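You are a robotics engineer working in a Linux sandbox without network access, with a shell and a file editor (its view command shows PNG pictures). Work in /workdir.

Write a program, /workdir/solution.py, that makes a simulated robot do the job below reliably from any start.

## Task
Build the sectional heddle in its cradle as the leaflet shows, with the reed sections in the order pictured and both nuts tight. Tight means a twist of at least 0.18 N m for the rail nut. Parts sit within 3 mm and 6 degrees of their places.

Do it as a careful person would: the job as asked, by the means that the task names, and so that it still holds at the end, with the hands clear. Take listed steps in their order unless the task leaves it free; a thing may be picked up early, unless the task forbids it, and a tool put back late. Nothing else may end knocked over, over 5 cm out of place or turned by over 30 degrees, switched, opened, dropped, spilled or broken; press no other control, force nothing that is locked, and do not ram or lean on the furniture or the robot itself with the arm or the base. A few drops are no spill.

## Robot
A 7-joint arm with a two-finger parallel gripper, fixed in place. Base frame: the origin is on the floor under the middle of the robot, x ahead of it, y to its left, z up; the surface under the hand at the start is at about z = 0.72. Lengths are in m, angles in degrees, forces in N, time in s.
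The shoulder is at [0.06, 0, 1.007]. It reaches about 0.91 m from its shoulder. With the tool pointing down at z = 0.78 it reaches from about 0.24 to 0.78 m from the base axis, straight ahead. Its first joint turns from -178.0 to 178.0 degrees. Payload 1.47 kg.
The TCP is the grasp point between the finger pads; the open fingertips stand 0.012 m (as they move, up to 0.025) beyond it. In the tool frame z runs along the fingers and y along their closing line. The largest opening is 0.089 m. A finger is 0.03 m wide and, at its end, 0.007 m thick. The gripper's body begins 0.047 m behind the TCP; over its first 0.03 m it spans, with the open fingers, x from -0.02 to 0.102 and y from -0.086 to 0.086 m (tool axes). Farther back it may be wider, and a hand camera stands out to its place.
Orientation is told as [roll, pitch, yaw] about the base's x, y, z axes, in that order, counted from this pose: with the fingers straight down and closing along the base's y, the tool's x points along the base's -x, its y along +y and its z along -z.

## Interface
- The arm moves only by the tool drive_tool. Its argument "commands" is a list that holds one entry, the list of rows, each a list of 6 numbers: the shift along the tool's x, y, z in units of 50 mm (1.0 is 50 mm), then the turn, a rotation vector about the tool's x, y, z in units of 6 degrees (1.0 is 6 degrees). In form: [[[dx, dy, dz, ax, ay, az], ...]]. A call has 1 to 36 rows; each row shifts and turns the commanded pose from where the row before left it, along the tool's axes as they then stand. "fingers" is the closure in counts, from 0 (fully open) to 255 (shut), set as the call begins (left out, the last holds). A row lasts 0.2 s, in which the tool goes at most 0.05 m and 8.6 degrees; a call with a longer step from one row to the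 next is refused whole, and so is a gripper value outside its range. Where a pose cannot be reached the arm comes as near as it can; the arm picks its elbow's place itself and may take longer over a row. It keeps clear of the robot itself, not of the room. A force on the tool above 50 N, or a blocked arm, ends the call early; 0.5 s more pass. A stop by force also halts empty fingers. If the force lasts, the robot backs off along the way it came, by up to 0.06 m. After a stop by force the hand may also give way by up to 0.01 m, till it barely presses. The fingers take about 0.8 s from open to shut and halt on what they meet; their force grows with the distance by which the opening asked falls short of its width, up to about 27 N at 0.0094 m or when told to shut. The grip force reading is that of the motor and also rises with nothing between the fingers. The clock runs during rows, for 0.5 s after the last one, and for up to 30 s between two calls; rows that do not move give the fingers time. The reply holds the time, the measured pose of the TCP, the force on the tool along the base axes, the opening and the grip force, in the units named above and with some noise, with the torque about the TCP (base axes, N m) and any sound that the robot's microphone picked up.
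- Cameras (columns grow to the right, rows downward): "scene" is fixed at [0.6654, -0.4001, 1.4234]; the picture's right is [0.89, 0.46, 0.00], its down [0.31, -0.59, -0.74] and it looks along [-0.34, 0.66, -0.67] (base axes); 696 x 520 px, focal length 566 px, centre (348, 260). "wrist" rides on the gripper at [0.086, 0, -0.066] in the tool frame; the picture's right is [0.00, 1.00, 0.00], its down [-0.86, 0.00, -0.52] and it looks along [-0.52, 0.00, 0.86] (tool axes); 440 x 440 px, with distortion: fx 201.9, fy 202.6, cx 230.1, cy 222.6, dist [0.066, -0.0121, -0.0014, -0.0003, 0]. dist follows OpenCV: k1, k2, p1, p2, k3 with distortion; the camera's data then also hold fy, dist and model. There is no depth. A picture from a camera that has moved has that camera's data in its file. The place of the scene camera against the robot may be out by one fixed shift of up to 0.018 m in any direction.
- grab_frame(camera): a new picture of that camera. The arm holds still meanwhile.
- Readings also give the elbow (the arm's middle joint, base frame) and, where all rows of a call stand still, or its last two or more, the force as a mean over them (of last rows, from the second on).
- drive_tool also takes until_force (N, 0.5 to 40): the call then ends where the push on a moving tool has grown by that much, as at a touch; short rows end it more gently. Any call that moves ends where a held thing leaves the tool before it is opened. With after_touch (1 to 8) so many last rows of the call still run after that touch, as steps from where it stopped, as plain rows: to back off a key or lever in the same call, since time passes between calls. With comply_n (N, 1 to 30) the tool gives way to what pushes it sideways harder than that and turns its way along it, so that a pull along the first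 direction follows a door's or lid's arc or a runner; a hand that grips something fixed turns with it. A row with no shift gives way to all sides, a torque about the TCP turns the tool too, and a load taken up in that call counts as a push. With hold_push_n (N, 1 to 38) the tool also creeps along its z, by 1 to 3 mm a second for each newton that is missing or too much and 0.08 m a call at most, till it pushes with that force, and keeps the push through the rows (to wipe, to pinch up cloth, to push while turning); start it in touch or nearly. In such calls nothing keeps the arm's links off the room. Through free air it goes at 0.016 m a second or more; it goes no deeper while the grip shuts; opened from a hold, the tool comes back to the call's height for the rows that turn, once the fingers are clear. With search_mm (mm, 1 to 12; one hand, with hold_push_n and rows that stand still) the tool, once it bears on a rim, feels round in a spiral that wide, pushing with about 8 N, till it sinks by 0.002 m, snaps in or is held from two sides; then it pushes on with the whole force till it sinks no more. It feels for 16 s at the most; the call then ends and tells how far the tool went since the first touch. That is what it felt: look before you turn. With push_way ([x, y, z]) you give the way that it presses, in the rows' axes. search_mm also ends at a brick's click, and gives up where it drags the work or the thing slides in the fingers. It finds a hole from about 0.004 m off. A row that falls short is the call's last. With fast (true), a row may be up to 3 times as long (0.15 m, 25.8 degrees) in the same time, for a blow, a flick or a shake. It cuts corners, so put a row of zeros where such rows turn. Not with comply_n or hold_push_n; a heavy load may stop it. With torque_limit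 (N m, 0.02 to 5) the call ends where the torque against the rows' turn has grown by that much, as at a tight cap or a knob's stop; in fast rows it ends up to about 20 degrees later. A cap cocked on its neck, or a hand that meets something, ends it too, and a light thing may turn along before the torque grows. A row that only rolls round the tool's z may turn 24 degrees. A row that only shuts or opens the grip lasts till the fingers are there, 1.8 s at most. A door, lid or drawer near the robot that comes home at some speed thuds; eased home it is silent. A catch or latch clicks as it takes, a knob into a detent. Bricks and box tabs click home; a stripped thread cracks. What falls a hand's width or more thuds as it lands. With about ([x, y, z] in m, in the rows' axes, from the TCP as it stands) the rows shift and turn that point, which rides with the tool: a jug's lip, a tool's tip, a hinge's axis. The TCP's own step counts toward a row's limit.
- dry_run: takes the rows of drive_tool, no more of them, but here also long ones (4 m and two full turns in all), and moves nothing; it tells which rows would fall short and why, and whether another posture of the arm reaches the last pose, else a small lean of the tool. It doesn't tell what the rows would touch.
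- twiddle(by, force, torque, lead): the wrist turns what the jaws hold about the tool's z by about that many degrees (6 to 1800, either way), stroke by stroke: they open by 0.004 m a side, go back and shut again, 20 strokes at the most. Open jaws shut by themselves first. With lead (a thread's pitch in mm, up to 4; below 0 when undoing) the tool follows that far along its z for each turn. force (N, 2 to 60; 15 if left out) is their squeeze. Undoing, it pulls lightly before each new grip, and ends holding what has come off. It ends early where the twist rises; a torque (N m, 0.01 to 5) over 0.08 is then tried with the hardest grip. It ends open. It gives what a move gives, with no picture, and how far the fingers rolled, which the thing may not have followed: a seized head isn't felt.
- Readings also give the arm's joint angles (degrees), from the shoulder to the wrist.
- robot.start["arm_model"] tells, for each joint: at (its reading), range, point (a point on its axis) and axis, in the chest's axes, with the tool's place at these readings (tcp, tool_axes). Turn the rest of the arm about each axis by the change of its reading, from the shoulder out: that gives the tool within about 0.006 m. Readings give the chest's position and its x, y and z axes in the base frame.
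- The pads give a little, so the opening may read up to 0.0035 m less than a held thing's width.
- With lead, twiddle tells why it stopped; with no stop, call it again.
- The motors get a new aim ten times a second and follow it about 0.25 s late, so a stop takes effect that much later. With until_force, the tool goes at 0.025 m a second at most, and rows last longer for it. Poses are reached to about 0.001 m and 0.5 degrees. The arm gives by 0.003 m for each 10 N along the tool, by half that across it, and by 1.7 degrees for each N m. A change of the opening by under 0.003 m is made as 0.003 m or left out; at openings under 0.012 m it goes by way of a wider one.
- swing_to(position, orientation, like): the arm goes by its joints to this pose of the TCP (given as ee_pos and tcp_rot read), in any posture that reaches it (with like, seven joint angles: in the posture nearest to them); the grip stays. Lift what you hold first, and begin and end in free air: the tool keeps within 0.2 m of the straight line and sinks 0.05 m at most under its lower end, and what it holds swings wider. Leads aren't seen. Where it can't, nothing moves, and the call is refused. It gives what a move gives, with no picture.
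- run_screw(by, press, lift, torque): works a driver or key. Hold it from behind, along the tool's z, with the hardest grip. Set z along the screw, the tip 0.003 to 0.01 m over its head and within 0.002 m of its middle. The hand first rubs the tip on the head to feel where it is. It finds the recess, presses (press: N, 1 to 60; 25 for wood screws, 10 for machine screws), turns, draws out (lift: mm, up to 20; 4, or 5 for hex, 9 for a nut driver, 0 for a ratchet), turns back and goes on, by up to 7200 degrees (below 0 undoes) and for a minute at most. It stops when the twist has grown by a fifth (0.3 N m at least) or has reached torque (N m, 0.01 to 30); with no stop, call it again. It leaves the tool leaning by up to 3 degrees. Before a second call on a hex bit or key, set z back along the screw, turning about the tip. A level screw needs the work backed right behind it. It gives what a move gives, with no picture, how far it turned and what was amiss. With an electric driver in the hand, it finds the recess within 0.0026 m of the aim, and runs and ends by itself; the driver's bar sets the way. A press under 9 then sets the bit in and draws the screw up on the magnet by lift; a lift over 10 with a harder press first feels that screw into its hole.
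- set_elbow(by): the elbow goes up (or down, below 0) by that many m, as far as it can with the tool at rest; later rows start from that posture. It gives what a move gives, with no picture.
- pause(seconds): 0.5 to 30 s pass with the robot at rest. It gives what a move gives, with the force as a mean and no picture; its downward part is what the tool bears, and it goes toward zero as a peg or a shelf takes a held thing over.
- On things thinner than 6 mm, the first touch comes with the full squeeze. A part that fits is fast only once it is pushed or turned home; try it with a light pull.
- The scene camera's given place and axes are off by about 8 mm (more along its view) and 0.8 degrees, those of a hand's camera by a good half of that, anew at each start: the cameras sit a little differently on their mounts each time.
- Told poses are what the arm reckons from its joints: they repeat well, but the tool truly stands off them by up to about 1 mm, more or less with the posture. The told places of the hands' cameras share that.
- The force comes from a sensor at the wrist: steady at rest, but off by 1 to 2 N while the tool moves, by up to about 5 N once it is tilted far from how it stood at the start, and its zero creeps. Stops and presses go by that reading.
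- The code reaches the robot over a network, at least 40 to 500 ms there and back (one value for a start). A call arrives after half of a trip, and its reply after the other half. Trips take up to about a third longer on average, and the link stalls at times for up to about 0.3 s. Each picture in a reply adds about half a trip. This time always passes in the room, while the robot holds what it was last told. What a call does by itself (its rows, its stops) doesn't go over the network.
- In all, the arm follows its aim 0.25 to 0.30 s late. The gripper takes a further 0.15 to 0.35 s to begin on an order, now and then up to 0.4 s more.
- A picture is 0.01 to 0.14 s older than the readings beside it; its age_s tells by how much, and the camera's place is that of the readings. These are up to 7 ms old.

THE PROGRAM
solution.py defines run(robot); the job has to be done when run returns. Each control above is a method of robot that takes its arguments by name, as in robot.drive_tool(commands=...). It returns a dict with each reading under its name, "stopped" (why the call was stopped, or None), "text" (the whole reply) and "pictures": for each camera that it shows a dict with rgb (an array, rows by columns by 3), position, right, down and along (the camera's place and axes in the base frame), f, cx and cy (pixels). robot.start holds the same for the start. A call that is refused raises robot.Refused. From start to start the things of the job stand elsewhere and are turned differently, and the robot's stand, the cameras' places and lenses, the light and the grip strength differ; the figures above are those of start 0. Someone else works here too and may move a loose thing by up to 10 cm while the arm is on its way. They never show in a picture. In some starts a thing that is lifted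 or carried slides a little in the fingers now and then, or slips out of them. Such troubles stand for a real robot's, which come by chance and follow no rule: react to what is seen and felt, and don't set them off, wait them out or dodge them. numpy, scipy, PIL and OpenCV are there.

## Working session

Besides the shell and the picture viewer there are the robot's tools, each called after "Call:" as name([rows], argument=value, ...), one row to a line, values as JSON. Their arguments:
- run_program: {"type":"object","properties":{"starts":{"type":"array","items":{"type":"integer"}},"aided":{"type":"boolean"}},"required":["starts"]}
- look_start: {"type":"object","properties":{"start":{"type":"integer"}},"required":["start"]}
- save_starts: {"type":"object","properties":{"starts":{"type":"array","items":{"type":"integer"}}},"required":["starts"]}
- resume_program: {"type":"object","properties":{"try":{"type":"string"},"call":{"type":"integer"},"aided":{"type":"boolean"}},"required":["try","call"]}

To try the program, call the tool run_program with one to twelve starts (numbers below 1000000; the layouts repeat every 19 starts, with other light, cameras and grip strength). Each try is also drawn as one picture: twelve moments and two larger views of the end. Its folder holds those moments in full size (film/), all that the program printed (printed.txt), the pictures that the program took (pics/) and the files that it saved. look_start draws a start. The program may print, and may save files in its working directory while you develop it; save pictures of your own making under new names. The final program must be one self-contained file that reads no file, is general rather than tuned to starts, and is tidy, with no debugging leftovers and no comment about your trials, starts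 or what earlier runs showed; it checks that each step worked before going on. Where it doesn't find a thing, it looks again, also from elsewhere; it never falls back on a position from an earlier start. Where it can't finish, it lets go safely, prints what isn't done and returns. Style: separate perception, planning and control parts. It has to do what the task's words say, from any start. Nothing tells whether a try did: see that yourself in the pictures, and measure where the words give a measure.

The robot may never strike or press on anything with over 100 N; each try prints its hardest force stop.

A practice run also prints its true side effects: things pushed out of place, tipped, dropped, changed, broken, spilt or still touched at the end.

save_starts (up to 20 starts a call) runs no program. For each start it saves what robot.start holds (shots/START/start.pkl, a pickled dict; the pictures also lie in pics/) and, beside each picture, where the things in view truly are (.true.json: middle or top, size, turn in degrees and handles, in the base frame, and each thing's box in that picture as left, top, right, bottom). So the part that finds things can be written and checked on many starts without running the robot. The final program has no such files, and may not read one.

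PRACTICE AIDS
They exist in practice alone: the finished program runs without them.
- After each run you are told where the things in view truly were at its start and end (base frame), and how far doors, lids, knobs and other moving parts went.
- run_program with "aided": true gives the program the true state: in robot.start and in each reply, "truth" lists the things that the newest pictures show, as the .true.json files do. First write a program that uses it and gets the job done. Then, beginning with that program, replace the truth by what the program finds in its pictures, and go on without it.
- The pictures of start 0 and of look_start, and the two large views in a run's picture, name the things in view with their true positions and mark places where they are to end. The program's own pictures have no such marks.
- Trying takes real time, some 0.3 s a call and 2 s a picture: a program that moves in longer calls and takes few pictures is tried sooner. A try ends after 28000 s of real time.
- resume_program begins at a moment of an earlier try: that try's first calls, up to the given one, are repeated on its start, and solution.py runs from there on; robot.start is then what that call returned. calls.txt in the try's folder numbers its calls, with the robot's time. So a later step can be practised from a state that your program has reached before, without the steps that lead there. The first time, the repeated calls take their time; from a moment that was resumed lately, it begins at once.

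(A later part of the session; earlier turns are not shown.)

```bash
cd /workdir && cat src/c_*.py
```

```text
# ======================================================================================
# Perception: pictures, edge search and edge fit
# ======================================================================================

class Camera:
    """Holds how a camera truly sits, relative to its told pose."""

    def __init__(self, on_hand):
        self.on_hand, self.error = on_hand, np.eye(4)


class View:
    """One picture, with the poses of its camera and of the hand."""

    def __init__(self, picture, camera, gap, tool=None):
        self.rgb, self.camera = np.asarray(picture["rgb"], np.uint8), camera
        axes = np.array([picture["right"], picture["down"], picture["along"]]).T
        self.told = frame(Rotation.from_matrix(axes).as_matrix(), picture["position"])
        self.tool = self.told @ inv(CAMERA_ON_TOOL) if camera.on_hand else tool
        self.focal = np.array([picture["f"], picture.get("fy", picture["f"])])
        self.centre = np.array([picture["cx"], picture["cy"]]) - 0.5
        self.lens = np.array(picture.get("dist", np.zeros(5)), float)
        self.size = np.array(self.rgb.shape[1::-1])
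        self.hand = finger_solids(gap) + (HAND_BODY[:1] if camera.on_hand else HAND_BODY + [HAND_CAMERA])
        lab = cv2.cvtColor(self.rgb.astype(np.float32) / 255, cv2.COLOR_RGB2Lab)
        self.lab = cv2.GaussianBlur(lab, (0, 0), 0.6)

    @property
    def pose(self):
        return self.told @ self.camera.error

    def pixels(self, points):
        """Where points given in the camera's own frame fall in the picture."""
        flat = np.clip(points[..., :2] / np.maximum(points[..., 2:], 1e-4), -1.45, 1.45)
        x, y = flat[..., 0], flat[..., 1]
        k1, k2, p1, p2, k3 = self.lens.tolist()
        r2 = x * x + y * y
        gain = 1 + r2 * (k1 + r2 * (k2 + r2 * k3))
        bent = np.stack([x * gain + 2 * p1 * x * y + p2 * (r2 + 2 * x * x),
                         y * gain + 2 * p2 * x * y + p1 * (r2 + 2 * y * y)], -1)
        return bent * self.focal + self.centre

    def project(self, points):
        return self.pixels(moved(inv(self.pose), points))

    def rays(self, pixels):
        matrix = np.array([[self.focal[0], 0, self.centre[0]], [0, self.focal[1], self.centre[1]], [0, 0, 1]])
        flat = cv2.undistortPointsIter(np.array(pixels, float)[:, None], matrix, self.lens, None, None, (3, 20, 1e-9))
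        return unit(np.c_[flat[:, 0], np.ones(len(flat))])

    def inside(self, pixels, border=4):
        return ((pixels >= border) & (pixels <= self.size - 1 - border)).all(-1)

    def edges(self):
        field = edge_field(self.lab, 2).astype(np.complex64)
        return np.dstack([field.real, field.imag])

    def edge_match(self, pixels, normals):
        """From 0 to 1, how clearly edges with these normals run through the pixels."""
        found, doubled = sample(self.edges, pixels), (normals @ [1, 1j]) ** 2
        return np.maximum(found[..., 0] * doubled.real + found[..., 1] * doubled.imag, 0)

    def open_area(self):
        """A picture that is 1 where the hand does not block the view."""
        mask = np.ones(self.rgb.shape[:2], np.uint8)
        for solid in self.hand:
            points = moved(inv(self.pose) @ self.tool, solid.skin(15 * MM))
            points = points[points[:, 2] > 5 * MM]
            if len(points) > 2:
                cv2.fillConvexPoly(mask, cv2.convexHull(self.pixels(points).round().astype(np.int32)), 0)
        return cv2.erode(mask, np.ones((9, 9), np.uint8))

    def hidden(self, points, parts, own=None):
        """Which of the points (base frame) lie behind the hand or one of the parts."""
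        bodies = [(self.tool, self.hand, 0.7 * MM)]
        bodies += [(part.pose_in(self), part.shape.solids, -0.1 * MM if part is own else 0.5 * MM) for part in parts]
        hidden = np.zeros(len(points), bool)
        for pose, solids, margin in bodies:
            local, eye = moved(inv(pose), points), moved(inv(pose), self.pose[:3, 3])
            sight = unit(local - eye)
            for solid in solids:
                reach = solid.middle - eye
                near = ~hidden & (reach @ reach - (sight @ reach) ** 2 < (solid.radius + 2 * MM) ** 2)
                if near.any():
                    hidden[near] = solid.hides(local[near], eye, margin)
        return hidden


def sample(image, pixels):
    pixels = np.asarray(pixels, np.float32)
    return cv2.remap(image, pixels[..., 0], pixels[..., 1], cv2.INTER_LINEAR, borderMode=cv2.BORDER_REPLICATE)


def edge_field(lab, floor):
    """Edge strength (0 to 1) as the size of a complex number whose angle is twice that of the edge's normal."""
    slope = cv2.Sobel(lab, cv2.CV_32F, 1, 0, scale=1 / 8) + 1j * cv2.Sobel(lab, cv2.CV_32F, 0, 1, scale=1 / 8)
    return (slope ** 2).sum(2) / ((np.abs(slope) ** 2).sum(2) + floor ** 2)


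def balanced(tangents, weights):
    """Weights that add up to 1 and keep a part's long edges from drowning out its short ones."""
    ways = np.abs(tangents).argmax(1)
    weights = weights / np.sqrt(np.bincount(ways, weights)[ways] + 5)
    return weights / weights.sum()


def draw_by(weights, count):
    """Evenly spread indices, each as often as its weight asks."""
    return np.searchsorted(np.cumsum(weights), (np.arange(count) + 0.5) / count * weights.sum())


class TableMap:
    """Edges that several views agree on, in level planes over a stretch of the table."""

    def __init__(self, views, origin, half_size, cell=2 * MM):
        self.views, self.origin, self.cell = views, origin, cell
        self.low = -np.array(half_size)
        self.xs, self.ys = np.meshgrid(*[np.arange(-half, half, cell) for half in half_size])
        self.padded = [fft.next_fast_len(n + int(0.2 / cell)) for n in self.xs.shape]
        self.masks, self.spectra = [view.open_area() for view in views], {}

    def _spectrum(self, z):
        if z not in self.spectra:
            total, weights = 0, 0.5 if len(self.views) > 1 else 1e-3
            points = np.dstack([self.xs, self.ys, np.full(self.xs.shape, z)])
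            for view, mask in zip(self.views, self.masks):
                pixels = view.pixels(moved(inv(view.pose) @ self.origin, points))
                du, dv = np.gradient(pixels, axis=1), np.gradient(pixels, axis=0)
                detail = np.abs(du[..., 0] * dv[..., 1] - du[..., 1] * dv[..., 0]) / np.maximum(
                    np.maximum(norm(du, axis=2), norm(dv, axis=2)), 1e-6)
                weight = np.minimum(detail / self.cell * 2 * MM, 1.2) ** 2 * view.inside(pixels) * sample(mask, pixels)
                total, weights = total + weight * edge_field(sample(view.lab, pixels), 2.5), weights + weight
            self.spectra[z] = fft.fft2((total / weights).astype(np.complex64), self.padded)
        return self.spectra[z]

    def search(self, shape, base=0.0, count=6):
        """The likeliest poses of a part that stands at this height over the table, the best first."""
        points, tangents = shape.points[shape.telling], shape.tangents[shape.telling]
        spots = (points[:, 0] + 1j * points[:, 1]) / self.cell
        normals = -(tangents[:, 0] + 1j * tangents[:, 1]) ** 2 * balanced(tangents, np.ones(len(points)))
        levels = (points[:, 2] + base).round(4)
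        yaws = [0.0] if shape.is_round else np.linspace(0, np.pi, int(np.pi * np.abs(spots).max() / 1.2), False)
        best, best_yaw = np.full(self.xs.shape, -1.0), np.zeros(self.xs.shape)
        for yaw in yaws:
            spin, product = np.exp(1j * yaw), 0
            for z in np.unique(levels):
                at, pattern = spots[levels == z] * spin, np.zeros(self.padded, np.complex64)
                np.add.at(pattern, (at.imag.round().astype(int), at.real.round().astype(int)),
                          normals[levels == z] * spin ** 2)
                product = product + self._spectrum(z) * np.conj(fft.fft2(pattern))
            score = fft.ifft2(product).real[:best.shape[0], :best.shape[1]]
            best_yaw[score > best] = yaw
            best = np.maximum(best, score)
        found = []
        for _ in range(count):
            i = np.unravel_index(best.argmax(), best.shape)
            found.append(self.origin @ upright(self.xs[i], self.ys[i], base, best_yaw[i]))
            best[np.hypot(self.xs - self.xs[i], self.ys - self.ys[i]) < 15 * MM] = -1
        return found


def tints(lab):
    """Lab's a and b relative to the brightness, which light and shade hardly change."""
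    return 100 * lab[..., 1:] / (lab[..., :1] + 16)


def likeness(tint, wanted):
    return np.exp(-0.5 * (((tint - np.array(wanted)) / (6, 11)) ** 2).sum(-1))


class SpaceMap:
    """Edges and colours that several views agree on, in the free space over the table."""

    CELL, SIZE, LEVELS = 3 * MM, (48, 150, 347), 11
    WAYS = np.array([way[:3, 0] for way in dome(22 * DEG) if way[2, 0] > 0 or way[1, 0] >= 0], np.float32)

    def __init__(self, views, origin, parts):
        self.origin = origin @ shift(-0.52, -0.24, 0)
        self.places = (np.indices(self.SIZE, np.float32)[::-1] * self.CELL).reshape(3, -1).T
        self.free = self._free_cells(parts)
        self.sights, self.weights = [], np.full(len(self.places), 0.7, np.float32)
        tensor, (i, j) = np.zeros((len(self.places), 6), np.float32), np.triu_indices(3)
        for view in views:
            to_camera = (inv(view.pose) @ self.origin).astype(np.float32)
            points = moved(to_camera, self.places)
            near = np.flatnonzero((np.abs(points[:, :2]).max(1) < 1.1 * points[:, 2]) & (norm(points, axis=1) < 0.45))
            points, pixels = points[near], view.pixels(points[near])
            u, v = np.clip(pixels.round(), 0, view.size - 1).astype(np.int16).T
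            weight = view.inside(pixels) * view.open_area()[v, u] * np.minimum(0.22 / norm(points, axis=1), 1) ** 2
            field = edge_field(cv2.GaussianBlur(view.lab, (0, 0), 1), 2).astype(np.complex64)
            flat = (points[:, :1] + 1j * points[:, 1:2]) / points[:, 2:]
            across = (to_camera[0, :3] + 1j * to_camera[1, :3] - flat * to_camera[2, :3]) / np.sqrt(1 + abs(flat) ** 2 / 2)
            tensor[near] -= ((weight * field[v, u].conj())[:, None] * across[:, i] * across[:, j]).real
            self.weights[near] += weight
            self.sights.append((view, near.astype(np.int32), u, v, weight))
        tensor *= np.where(i == j, 1, 2).astype(np.float32)
        self.edges = [self._marks(9 * tensor @ (way[i] * way[j])) for way in self.WAYS]

    def _free_cells(self, parts):
        free, numbers = np.ones(len(self.places), bool), np.arange(len(self.places)).reshape(self.SIZE)
        for part in parts:
            pose = inv(self.origin) @ part.pose
            for solid in part.shape.solids:
                corners = np.maximum(moved(pose, solid.corners)[:, ::-1] / self.CELL, 1).astype(int)
                near = numbers[tuple(map(slice, corners.min(0) - 1, corners.max(0) + 3))].ravel()
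                free[near[solid.clearance(moved(inv(pose), self.places[near])) < 2 * MM]] = False
        return free

    def _marks(self, sums):
        """Marks from 0 to 4; each cell takes the best one next to it."""
        marks = np.clip(self.free * sums / self.weights, 0, 4).astype(np.uint8)
        return ndimage.maximum_filter(marks.reshape(self.SIZE), 2).ravel()

    def _colour(self, tint):
        sums = np.zeros(len(self.places), np.float32)
        for view, near, u, v, weight in self.sights:
            sums[near] += weight * likeness(tints(view.lab), tint)[v, u]
        return self._marks(8 * sums)

    def search(self, shape, tint, attitudes, count=12):
        """The likeliest poses of a part that rests on or just over the table in one of these attitudes."""
        sides = [shape.edges_from(eye) for eye in np.eye(3)[:2]]
        points, tangents = (np.vstack([side[k] for side in sides]) for k in (0, 1))
        chosen = draw_by(balanced(tangents, np.ones(len(points))), 43)
        points, tangents, colour = np.vstack([points[chosen], shape.core(20)]), tangents[chosen], self._colour(tint)
        strides = np.array([1, self.SIZE[2], self.SIZE[1] * self.SIZE[2]])
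        length = self.LEVELS * strides[2]
        best, which, starts = np.zeros(length, np.uint8), np.zeros(length, int), []
        for number, attitude in enumerate(attitudes):
            starts.append(shift(*-moved(attitude, points).min(0)) @ attitude)
            cells = (moved(starts[-1], points) / self.CELL + 0.5).astype(int)
            cells[:, 2] = np.minimum(cells[:, 2], self.SIZE[0] - self.LEVELS - 2)
            layers = [self.edges[way] for way in np.abs(tangents @ attitude[:3, :3].T @ self.WAYS.T).argmax(1)]
            score = np.zeros(length, np.uint8)
            for first, layer in itertools.zip_longest(cells @ strides, layers, fillvalue=colour):
                score += layer[first:first + length]
            better = np.flatnonzero(score > best)
            best[better], which[better] = score[better], number
        found = []
        for cell in np.argsort(~best, kind="stable")[:5000]:
            pose = self.origin @ shift(*self.places[cell] - self.CELL / 2) @ starts[which[cell]]
            if len(found) < count and all(norm(moved(pose - other, shape.middle)) > 7 * MM for other in found):
                found.append(pose)
        return found


class Outline:
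    """The edge points of one part that one view should show."""

    def __init__(self, part, view, parts):
        self.part, self.view = part, view
        pose = part.pose_in(view)
        self.points, self.tangents, self.ids = part.shape.edges_from(moved(inv(pose), view.pose[:3, 3]))
        pixels, normals, gain = self.drawn()
        keep = view.inside(pixels) & (gain * part.shape.spacing > 0.5)
        keep[keep] = ~view.hidden(moved(pose, self.points[keep]), {part, *parts}, part)
        self.points, self.tangents, self.ids = self.points[keep], self.tangents[keep], self.ids[keep]
        pixels, normals = pixels[keep], normals[keep]
        self.weights = np.minimum(gain[keep] * part.shape.spacing / 3, 1)
        if len(pixels):
            i, j = cKDTree(pixels).query_pairs(5, output_type="ndarray").T
            apart = np.abs(((pixels[i] - pixels[j]) * normals[i]).sum(1))
            crowded = ((self.ids[i] != self.ids[j]) & (apart > 0.4) & (apart < 2.2)
                       & (np.abs((normals[i] * normals[j]).sum(1)) > 0.9))
            self.weights[np.unique(np.r_[i[crowded], j[crowded]])] *= 0.25

    def in_camera(self):
        return inv(self.view.pose) @ self.part.pose_in(self.view)

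    def drawn(self):
        """Pixels, normals and pixels per metre along the edge."""
        pose = self.in_camera()
        pixels = self.view.pixels(moved(pose, self.points))
        along = (self.view.pixels(moved(pose, self.points + 1e-4 * self.tangents)) - pixels) / 1e-4
        return pixels, unit(along) @ [[0, 1], [-1, 0]], norm(along, axis=1)

    def measure(self, reach):
        """For each point: how many pixels off the nearest good edge lies, and its contrast (0 for none)."""
        pixels, normals, _ = self.drawn()
        steps = np.arange(-np.ceil(4 * reach + 3), np.ceil(4 * reach + 3) + 1) / 2
        across = pixels[:, None] + steps[None, :, None] * normals[:, None]
        along = (normals @ [[0, -1], [1, 0]])[:, None]
        before, middle, after = (sample(self.view.lab, across + k * along) for k in (-1, 0, 1))
        profile = (before + middle + after) / 3
        slope = norm(profile[:, 2:] - profile[:, :-2], axis=2)
        askew = norm(after - before, axis=2)[:, 2:-2] / 2
        left, peak, right = slope[:, :-2], slope[:, 1:-1], slope[:, 2:]
        offsets = steps[2:-2] + 0.25 * (right - left) / np.maximum(2 * peak - left - right, 1e-6)
        real = (peak > left) & (peak >= right) & (peak > 1.2) & (askew < 0.7 * peak)
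        merit = real * peak / (peak + 6) * np.exp(-0.5 * np.minimum((offsets / reach) ** 2, 50))
        pick = np.arange(len(pixels)), merit.argmax(1)
        return np.where(real[pick], offsets[pick], 0), peak[pick] * real[pick]

    def slopes(self):
        """How the points move along their normals with the part's pose, and with the camera's."""
        pose = self.in_camera()
        points = moved(pose, self.points)
        pixels, normals, _ = self.drawn()
        by_camera = np.stack([((self.view.pixels(points + step) - pixels) * normals).sum(1)
                              for step in np.eye(3) * 1e-5], 1) / 1e-5
        by_part = by_camera @ pose[:3, :3]
        return np.c_[by_part, np.cross(self.points, by_part)], -np.c_[by_camera, np.cross(points, by_camera)]


def outlines(part, views, parts):
    return [outline for outline in (Outline(part, view, parts) for view in views) if len(outline.points) > 3]


def support(part, views, parts):
    """The share of a part's outline that the pictures bear out; 0 if too little of it is in sight."""
    seen = outlines(part, views, parts)
    if sum(outline.weights.sum() for outline in seen) < 10:
        return 0.0
    offsets, contrast = np.hstack([outline.measure(1.0) for outline in seen])
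    weights = balanced(np.vstack([o.tangents for o in seen]), np.concatenate([o.weights for o in seen]))
    return weights @ ((np.abs(offsets) < 1.0) & (contrast > 2))


def fit(leeway, views, parts, reaches=(3, 2, 1.5, 1, 1, 0.8), also=()):
    """Moves parts and cameras till the outlines lie on the pictures' edges.

    leeway maps each part or camera that may move to the spread allowed in its six freedoms: in level axes
    for a part, or in the tool's while it is held. The parts in also are matched but stay put."""
    free = list(leeway)
    slot = {thing: slice(6 * k, 6 * k + 6) for k, thing in enumerate(free)}
    stiffness = np.zeros((6 * len(free), 6 * len(free)))
    for thing in free:
        axes = np.eye(4) if isinstance(thing, Camera) else thing.pose if thing.held else inv(levelled(thing.pose)) @ thing.pose
        root = np.kron(np.eye(2), axes[:3, :3]) / leeway[thing][:, None]
        stiffness[slot[thing], slot[thing]] = root.T @ root
    travelled = np.zeros(6 * len(free))
    for number, reach in enumerate(reaches):
        if number % 3 == 0:
            seen = [o for part in [*free, *also] if isinstance(part, Part) for o in outlines(part, views, parts)]
        normal, pull = stiffness.copy(), -stiffness @ travelled
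        for outline in seen:
            offsets, contrast = outline.measure(reach)
            weights = outline.weights * contrast / (contrast + 4) / (1 + (offsets / (0.5 * reach)) ** 2) ** 2 / 0.5 ** 2
            slopes = np.zeros((len(offsets), len(travelled)))
            for thing, slope in zip((outline.part, outline.view.camera), outline.slopes()):
                if thing in slot:
                    slopes[:, slot[thing]] = slope
            normal += slopes.T @ (weights[:, None] * slopes)
            pull += slopes.T @ (weights * offsets)
        step = np.linalg.solve(normal, pull)
        travelled += step
        for thing in free:
            if isinstance(thing, Part):
                thing.pose = thing.pose @ twist(step[slot[thing]])
            else:
                thing.error = thing.error @ twist(step[slot[thing]])


def shake(part, views, parts):
    """Tries random poses in a shrinking range, which gets a rough pose past the wrong edges."""
    random, pivot, tries = np.random.default_rng(0), part.shape.middle, 600
    levers = np.array([norm(np.delete(part.shape.cloud - pivot, k, 1), axis=1).max() for k in range(3)])
    spread = np.r_[np.full(3, 2.5 * MM), 4 * MM / levers * (1, 1, 1e-6 if part.shape.is_round else 1)]
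    for scale in 0.75 ** np.arange(7):
        steps = random.normal(size=(tries, 6)) * spread * scale * (np.arange(tries) > 0)[:, None]
        spins, scores = Rotation.from_rotvec(steps[:, 3:]).as_matrix(), np.zeros(tries)
        shifts = steps[:, :3] + pivot - spins @ pivot
        seen = outlines(part, views, parts)
        if not seen:
            return
        weights = balanced(np.vstack([o.tangents for o in seen]), np.concatenate([o.weights for o in seen]))
        shares = np.bincount(draw_by(weights, 400), minlength=len(weights))
        for outline, share in zip(seen, np.split(shares, np.cumsum([len(o.points) for o in seen]))):
            if share.any():
                points = outline.points[share > 0] @ spins.transpose(0, 2, 1) + shifts[:, None]
                pixels = outline.view.pixels(moved(outline.in_camera(), points).astype(np.float32))
                scores += outline.view.edge_match(pixels, outline.drawn()[1][share > 0]) @ share[share > 0]
        part.pose = part.pose @ frame(spins[scores.argmax()], shifts[scores.argmax()])
    fit({part: spread / 2}, views, parts, reaches=(1.5, 1, 1))


def spreads(x, y, z, roll, pitch, yaw):
    """Six spreads from millimetres and degrees."""
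    return np.array([x * MM, y * MM, z * MM, roll * DEG, pitch * DEG, yaw * DEG])


CAMERA_LEEWAY = spreads(10, 10, 20, 1, 1, 1)


def match_features(views):
    """For pairs of views: the two views and the rays, in each camera's frame, to features that both show."""
    sift, matcher, features = cv2.SIFT_create(contrastThreshold=0.02), cv2.BFMatcher(), []
    for view in views:
        keys, codes = sift.detectAndCompute(cv2.cvtColor(view.rgb, cv2.COLOR_RGB2GRAY),
                                            cv2.erode(view.open_area(), np.ones((31, 31), np.uint8)))
        if len(keys) > 10:
            features.append((view, view.rays(np.array([key.pt for key in keys]) - 0.25), codes))
    matches = []
    for (a, rays_a, codes_a), (b, rays_b, codes_b) in itertools.combinations(features, 2):
        good = [m for m, rival in matcher.knnMatch(codes_a, codes_b, k=2) if m.distance < 0.75 * rival.distance]
        if good and distance(a.told, b.told) > 30 * MM:
            matches.append((a, b, rays_a[[m.queryIdx for m in good]], rays_b[[m.trainIdx for m in good]]))
    return matches


def calibrate(camera, matches):
    """Finds how the hand's camera sits from how features move between views."""
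    def misses(vector):
        error, rows = twist(vector), [vector / CAMERA_LEEWAY * 0.3]
        for a, b, rays_a, rays_b in matches:
            motion = inv(a.told @ error) @ b.told @ error
            turned, base = rays_b @ motion[:3, :3].T, unit(motion[:3, 3])
            plane_a, plane_b = np.cross(base, rays_a), np.cross(base, turned)
            rows.append(a.focal[0] * (plane_a * turned).sum(1) / np.sqrt((plane_a ** 2 + plane_b ** 2).sum(1)))
        return np.concatenate(rows)

    vector = np.zeros(6)
    for scale in (3, 1, 0.4):
        vector = least_squares(misses, vector, loss="cauchy", f_scale=scale, x_scale=0.01).x
    camera.error = twist(vector)


def triangulate(matches):
    """The places (base frame) of the matched features whose rays meet."""
    points = [np.zeros((0, 3))]
    for a, b, rays_a, rays_b in matches:
        rays_a, rays_b = rays_a @ a.pose[:3, :3].T, rays_b @ b.pose[:3, :3].T
        base, normals = (b.pose - a.pose)[:3, 3], np.cross(rays_a, rays_b)
        ranges = (np.cross(base, rays_b) * normals).sum(1) / np.maximum((normals ** 2).sum(1), 1e-9)
        good = (norm(normals, axis=1) > 0.12) & (np.abs(unit(normals) @ base) < 1.5 * MM) & (ranges > 0)
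        points.append((a.pose[:3, 3] + ranges[:, None] * rays_a)[good])
    return np.vstack(points)
```

```bash
cd /workdir && cat src/d_*.py
```

```text
# ======================================================================================
# Perception: finding and following the things on the table
# ======================================================================================

TABLE_HEIGHT = 0.72
ON_TABLE = spreads(3, 3, 0.7, 0.1, 0.1, 3)
AT_KNOWN_HEIGHT = spreads(3, 3, 0.05, 0.05, 0.05, 3)
NEARLY_KNOWN = spreads(1, 1, 0.02, 0.02, 0.02, 0.4)
IN_FINGERS = spreads(0.3, 1, 0.05, 0.8, 0.15, 0.15)
ON_THREAD = spreads(1, 1, 3, 0.3, 0.3, 0.1)
SEATED = spreads(1, 1, 0.3, 1, 0.5, 0.5)
BORNE_OUT = 0.42
STOCK = {CRADLE: ("cradle", 1), STUDDED_RAIL: ("studded rail", 1), GROOVED_RAIL: ("grooved rail", 1),
         REED: ("reed", 8), RACK: ("rack", 2), POST: ("post", 2), NUT: ("nut", 2)}
LEAFLET_ORDER = ("blue", "white", "yellow", "yellow", "white", "blue")
REED_NAMES = ("blue reed", "white reed", "yellow reed", "red reed")
TINTS = {**dict(zip(REED_NAMES, [(6, -48), (3, 13), (9, 70), (74, 55)])),
         "post": (29, 48), "nut": (14, 70), "studded rail": (14, 43), "grooved rail": (13, 48)}
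U = spreads(1, 1, 1, 1, 1, 1)  # DEV


def colours_at(views, points, parts=(), own=None):
    """The Lab colours of these points (base frame) in all views that show them."""
    colours = [np.zeros((0, 3))]
    for view in views:
        pixels = view.project(points)
        colours.append(sample(view.lab, pixels[None])[0][view.inside(pixels) & ~view.hidden(points, parts, own)])
    return np.vstack(colours)


def tint_of(part, views, parts):
    """None if too little is in sight. Glare washes a reed out, so its most vivid spots count."""
    spots = part.shape.core(80)
    if part.shape is REED:
        xs, ys = np.linspace(-16, 16, 7) * MM, span(REED_THICKNESS / 2)
        spots = (block(xs, ys, np.array([19.5, 90, 95]) * MM) + block(xs, [0], [REED_HEIGHT])
                 + block(span(REED_WIDTH / 2), [0], np.array([89, 92, 95]) * MM))
    found = tints(colours_at(views, moved(part.pose, spots), [part] * (part.shape is REED) + parts, part))
    if len(found) < 6:
        return None
    vividness = norm(found - TINTS["white reed"], axis=1)
    return np.median(found[vividness >= np.quantile(vividness, 0.6 * (part.shape is REED))], axis=0)


def attitudes_of(shape):
    """The ways in which a part may lie, up to a flip. A rail is only ever carried along the cradle."""
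    if shape in (STUDDED_RAIL, GROOVED_RAIL):
        return [frame(axes) for axes in Rotation.from_euler("ZYX", block(
            np.arange(-30, 31, 1.5), np.arange(-7.5, 8, 1.5), np.arange(-105, 106, 7.5)), degrees=True).as_matrix()]
    spins = [turn("y", np.pi / 2) @ turn("z", k * 18 * DEG) for k in range(1 if shape.is_round else 10)]
    return [way @ spin for way in dome(15 * DEG if shape is NUT else 6 * DEG) for spin in spins]


def rested(part, table):
    """The pose of a part that was found in free attitude: level where it nearly stands, and else turned
    about its own axis, as far as that changes nothing, so that it lies on its +x or -y side."""
    pose, shape = part.pose, part.shape
    if shape is POST and pose[2, 2] < 0:
        pose = pose @ shape.flip
    for rest in [np.eye(4)] + [shape.flip] * (shape is NUT):
        foot = pose @ rest
        if lean(foot) < 4 * MM / np.ptp(shape.cloud, axis=0).max() and abs(foot[2, 3] - table) < 1.5 * MM:
            return upright(*foot[:2, 3], table, heading(foot)) @ rest
    if shape.is_round:
        return pose @ turn("z", np.arctan2(-pose[2, 1], -pose[2, 0]))
    return pose @ turn("z", np.pi * (shape is REED and pose[2, 0] > pose[2, 1]))


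def looks_like_cradle(pose, views):
    """The cradle is a slate-blue strip with wood on both sides."""
    xs = np.linspace(-0.12, 0.12, 25)
    strips = [colours_at(views, moved(pose, np.c_[xs, y + 0 * xs, 0 * xs]))[:, 2] for y in (0, 0.047, -0.047)]
    if min(map(len, strips)) < 4:
        return False
    middle, left, right = map(np.median, strips)
    return middle < 10 and min(left, right) > middle + 8


def facing_robot(pose):
    """The pose or its half turn, whichever has its y axis away from the robot."""
    return pose if pose[:2, 1] @ pose[:2, 3] > 0 else pose @ turn("z", np.pi)


def spot_cradle(view):
    """The cradle's rough pose, or None."""
    table = TableMap([view], shift(0.2, 0, TABLE_HEIGHT), (0.65, 0.85), cell=3 * MM)
    for pose in table.search(CRADLE, count=25):
        if looks_like_cradle(pose, [view]):
            return facing_robot(pose)
    return None


def overlaps(part, other):
    top = moved(inv(other.pose) @ part.pose, part.shape.points[part.shape.telling])
    return any((solid.clearance(top) < 0.9 * MM).mean() > 0.05 for solid in other.shape.solids)


def seats_in(cradle, rail=None, top_rail=None):
    """The heddle's seats in the leaflet's order. Where a rail is not yet in place, its seat stands in for it."""
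    bottom = Seat("studded rail", STUDDED_RAIL, cradle, shift(z=CRADLE_FLOOR), CRADLE_WALL)
    rail, height = rail or bottom, STUDDED_HEIGHT + POST_HEIGHT
    reeds = [Seat(f"{colour} reed", REED, rail, shift(x, 0, STUDDED_HEIGHT - TENON), TENON)
             for colour, x in zip(LEAFLET_ORDER, POCKET_XS)]
    posts = [Seat("post", POST, rail, shift(x, 0, STUDDED_HEIGHT), STUD_TOP - STUDDED_HEIGHT) for x in span(STUD_X)]
    top = Seat("grooved rail", GROOVED_RAIL, rail, shift(z=height), STUD_TOP - height)
    nuts = [Seat("nut", NUT, top_rail or top, shift(x, 0, GROOVED_HEIGHT), top.guided - GROOVED_HEIGHT)
            for x in span(STUD_X)]
    return [bottom, *reeds[::-1], *posts, top, *nuts]


class Bench:
    """What is known of the things on the table."""

    def __init__(self, origin):
        self.origin, self.parts = origin, []

    def shaped(self, shape):
        return [part for part in self.parts if part.shape is shape]

    def others(self, part):
        return [other for other in self.parts if other is not part]

    def occupant(self, seat):
        return next((part for part in self.parts if seat.takes(part)), None)

    def seats(self):
        bases = self.shaped(CRADLE)
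        for shape in STUDDED_RAIL, GROOVED_RAIL:
            if bases:
                rail = self.occupant(next(seat for seat in seats_in(*bases) if seat.shape is shape))
                if rail and rail.pose[:3, 0] @ self.origin[:3, 0] < 0:
                    rail.pose = rail.pose @ turn("z", np.pi)
                bases.append(rail)
        return seats_in(*bases) if bases else []

    def loose(self, name=None):
        """The things, or those of this name, that are not part of the heddle yet."""
        fitted = [self.occupant(seat) for seat in self.seats()]
        return [part for part in self.parts if part not in fitted and part.shape in STOCK and name in (None, part.name)]

    def missing(self):
        """The names of the things that the job needs and that were not found."""
        needed = ["cradle", "leaflet", "rack", "rack"] + [seat.name for seat in seats_in(None)]
        return list((collections.Counter(needed) - collections.Counter(part.name for part in self.parts)).elements())

    def slots(self):
        return [Seat("reed", REED, rack, shift(0, y, SLOT_FLOOR), TENON) for rack in self.shaped(RACK) for y in SLOT_YS]

    def tint_for(self, name):
        """The tint that such a part has in this light, judged by the rails, posts and nuts found so far."""
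        casts = [part.tint - TINTS[part.name] for part in self.parts if part.name in TINTS and part.shape is not REED]
        return TINTS[name] + np.median(casts or [np.zeros(2)], axis=0)

    def admit(self, trials, views):
        """Adds those of the trial parts that the views truly show, the surest first."""
        for share, part in sorted(((support(part, views, self.parts), part) for part in trials), key=lambda x: -x[0]):
            if share < BORNE_OUT or not self.lacks(part.shape):
                break
            part.tint = tint_of(part, views, self.parts)
            if part.tint is None or any(overlaps(part, other) for other in self.parts):
                continue
            if part.name not in (*REED_NAMES, "post", "nut") or likeness(part.tint, self.tint_for(part.name)) > 0.1:
                part.share = share  # DEV
                self.parts.append(part)
        self.name_reeds()

    def detect(self, shape, poses, views):
        """Looks for upright parts at the proposed poses."""
        trials = [Part(STOCK[shape][0], shape, pose) for pose in poses]
        trials = [part for part in trials if not any(overlaps(part, other) for other in self.parts)]
        for part in trials:
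            fit({part: ON_TABLE}, views, self.parts, reaches=(2.5, 1.5, 1))
        self.admit(trials, views)

    def name_reeds(self):
        """The kit has two reeds of each colour, which settles the doubtful ones."""
        reeds, names = self.shaped(REED), 2 * REED_NAMES
        misfits = [norm(reed.tint - TINTS[name]) ** 2 for reed in reeds for name in names]
        for i, k in zip(*linear_sum_assignment(np.reshape(misfits, (len(reeds), len(names))))):
            reeds[i].name = names[k]

    def lacks(self, shape):
        return len(self.shaped(shape)) < STOCK[shape][1]

    def search(self, shapes, views):
        """Looks all over the table for upright parts of these shapes."""
        table = TableMap(views, self.origin, (0.58, 0.32))
        for shape in filter(self.lacks, shapes):
            self.detect(shape, table.search(shape, SLOT_FLOOR * (shape is REED), 4 + 2 * STOCK[shape][1] + 8 * shape.is_round), views)
        self.refine(views)

    def search_fallen(self, views):
        """Looks for the parts that are still lacking, in any attitude."""
        shapes = {seat.name: seat.shape for seat in seats_in(None) if seat.name in self.missing()}
        space = shapes and SpaceMap(views, self.origin, self.parts)
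        for name, shape in shapes.items():
            poses = space.search(shape, self.tint_for(name), attitudes_of(shape))
            trials = [Part(name, shape, pose) for pose in poses]
            trials += [Part(name, shape, pose @ shape.flip) for pose in poses if shape in (REED, NUT, GROOVED_RAIL)]
            for part in trials:
                shake(part, views, self.parts)
                part.pose = rested(part, self.origin[2, 3])
            self.admit(trials, views)

    def take_stock(self, views):
        """Drops the things that are no longer where they were, and finds those that are lacking."""
        matches = match_features(views)
        if not self.parts:
            calibrate(views[0].camera, matches)
        gone = [part for part in self.loose() if not self.confirm(part, views, ON_TABLE)]
        self.parts = [part for part in self.parts if part not in gone]
        self.search([CRADLE], views)
        for cradle in self.shaped(CRADLE):
            self.origin = cradle.pose = facing_robot(cradle.pose)
        for seat in self.seats():
            if self.lacks(seat.shape) and not self.occupant(seat) and seat.base in self.parts:
                heights = np.arange(0, seat.guided, 2 * MM) if seat.shape is NUT else [0.0]
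                self.detect(seat.shape, [seat.pose @ shift(z=z) for z in heights], views)
        self.search([STUDDED_RAIL, GROOVED_RAIL], views)
        self.search([REED, RACK, POST, NUT], views)
        self.detect(REED, [slot.pose for slot in self.slots()], views)
        if not self.shaped(LEAFLET):
            self.place_leaflet(triangulate(matches))
        if self.shaped(CRADLE):
            self.search_fallen(views)

    def refine(self, views):
        leeway = {part: ON_TABLE for part in self.loose()}
        fit({**leeway, views[0].camera: CAMERA_LEEWAY / 3}, views, self.parts)

    def place_leaflet(self, points):
        """The leaflet leans behind the cradle; its print tells how far behind."""
        for part in self.parts:
            local = moved(inv(part.pose), points)
            points = points[np.min([solid.clearance(local) for solid in part.shape.solids], axis=0) > 10 * MM]
        x, y, z = moved(inv(self.origin), points).T
        feet = (y - z * np.tan(LEAFLET_LEAN))[(np.abs(x) < 0.3) & (z > 15 * MM)]
        feet = feet[(feet > 0.06) & (feet < 0.3)]
        if len(feet) > 4:
            foot = feet[(np.abs(feet[:, None] - feet) < 4 * MM).sum(1).argmax()]
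            foot = np.median(feet[np.abs(feet - foot) < 5 * MM])
            print("leaflet", foot, (np.abs(feet - foot) < 5 * MM).sum(), len(feet))  # DEV
            self.parts.append(Part("leaflet", LEAFLET, self.origin @ shift(y=foot)))

    def shows(self, part, views):
        """Tells whether the part is about where it is thought to be."""
        trial, others = Part(part.name, part.shape, part.pose), self.others(part)
        fit({trial: SEATED}, views, others)
        print("   shows", part.name, round(support(trial, views, others), 2), untwist(inv(part.pose) @ trial.pose) / U)  # DEV
        return support(trial, views, others) >= BORNE_OUT

    def confirm(self, part, views, leeway):
        """Tells whether the part is about where it is thought to be, and if so updates its pose."""
        trial, others = Part(part.name, part.shape, part.pose), self.others(part)
        fit({trial: leeway}, views, others)
        share = support(trial, views, others)
        print("   confirm", part.name, round(share, 2), untwist(inv(part.pose) @ trial.pose) / U)  # DEV
        if share >= BORNE_OUT:
            part.pose = trial.pose
        return share >= BORNE_OUT


class Hold:
    """Follows a held part, which can slide and swivel between the pads.

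    A grid of slides (swivel at the part's far end, tool x, tool z) is scored in each picture. Near the last
    slide the scores add up over the pictures, so that edges of the background lose out; a slide elsewhere
    is believed only if it fits much better."""

    STEP = 0.75 * MM

    def __init__(self, part, grip, tool):
        offset = untwist(inv(tool) @ part.pose @ grip.tool) * (1, 0, 1, 0, 1, 0)
        self.part, self.grip, self.gripped = part, grip, twist(offset) @ inv(grip.tool)
        part.pose, part.held = self.gripped, True
        self.lever = max(30 * MM, norm(moved(self.gripped, part.shape.points) - grip.pads, axis=1).max())
        self.slides = np.moveaxis(np.mgrid[-20:21, -14:15, -4:25], 0, -1) * self.STEP
        self.belief, self.evidence, self.counted = self.around(np.zeros(3)), 1.0, np.eye(4)

    def around(self, slide):
        doubt = (((self.slides - slide) / (1 * MM, 1 * MM, 0.1 * MM)) ** 2).sum(-1)
        return np.where(doubt < 7, -0.015 * doubt, -np.inf)

    def best(self, scores):
        return self.slides[np.unravel_index(scores.argmax(), scores.shape)]

    def pose_after(self, swivel, x, z):
        pads = shift(*self.grip.pads)
        return shift(x, 0, z) @ pads @ turn("y", swivel / self.lever) @ inv(pads) @ self.gripped

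    def scores(self, view, parts):
        """How well each slide of the grid puts the part's outline on the picture's edges."""
        outline = Outline(self.part, view, parts)
        if len(outline.points) < 4:
            return np.zeros(self.belief.shape)
        in_plane = outline.slopes()[0][:, :3] @ self.part.pose[[0, 2], :3].T
        weights = outline.weights * np.minimum(norm(in_plane, axis=1) * MM, 1) ** 2
        chosen = draw_by(weights, 100)
        normals, to_camera = outline.drawn()[1][chosen], inv(view.pose) @ view.tool
        shifts = self.slides[0, ..., 1:].reshape(-1, 1, 2) @ to_camera[:3, [0, 2]].T
        scores = []
        for swivel in self.slides[:, 0, 0, 0]:
            points = moved(to_camera @ self.pose_after(swivel, 0, 0), outline.points[chosen])
            scores.append(view.edge_match(view.pixels((points + shifts).astype(np.float32)), normals).mean(1))
        self.evidence = max(self.evidence, weights.sum())
        return np.reshape(scores, self.belief.shape) * weights.sum() / self.evidence

    def update(self, view, parts):
        scores = self.scores(view, parts)
        ways = (self.slides - self.best(self.belief)) / MM
        rivals = scores - 0.07 - norm(ways * (0.012, 0.02, 0.004), axis=-1)
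        gain = rivals.max() - scores[np.isfinite(self.belief)].max()  # DEV
        if rivals.max() > scores[np.isfinite(self.belief)].max():
            self.belief = self.around(self.best(rivals)) + scores
        elif distance(view.tool, self.counted) > 10 * MM:
            self.belief, self.counted = self.belief + scores, view.tool
        self.part.pose = self.pose_after(*self.best(self.belief))
        fit({self.part: IN_FINGERS}, [view], parts, reaches=(3, 1.5, 1, 0.8))
        print("   hold", self.best(self.belief) / MM, "SLID" if gain > 0 else "", np.round([gain, scores.ravel()[self.belief.argmax()], support(self.part, [view], parts)], 2), untwist(inv(self.pose_after(*self.best(self.belief))) @ self.part.pose) / U)  # DEV
```

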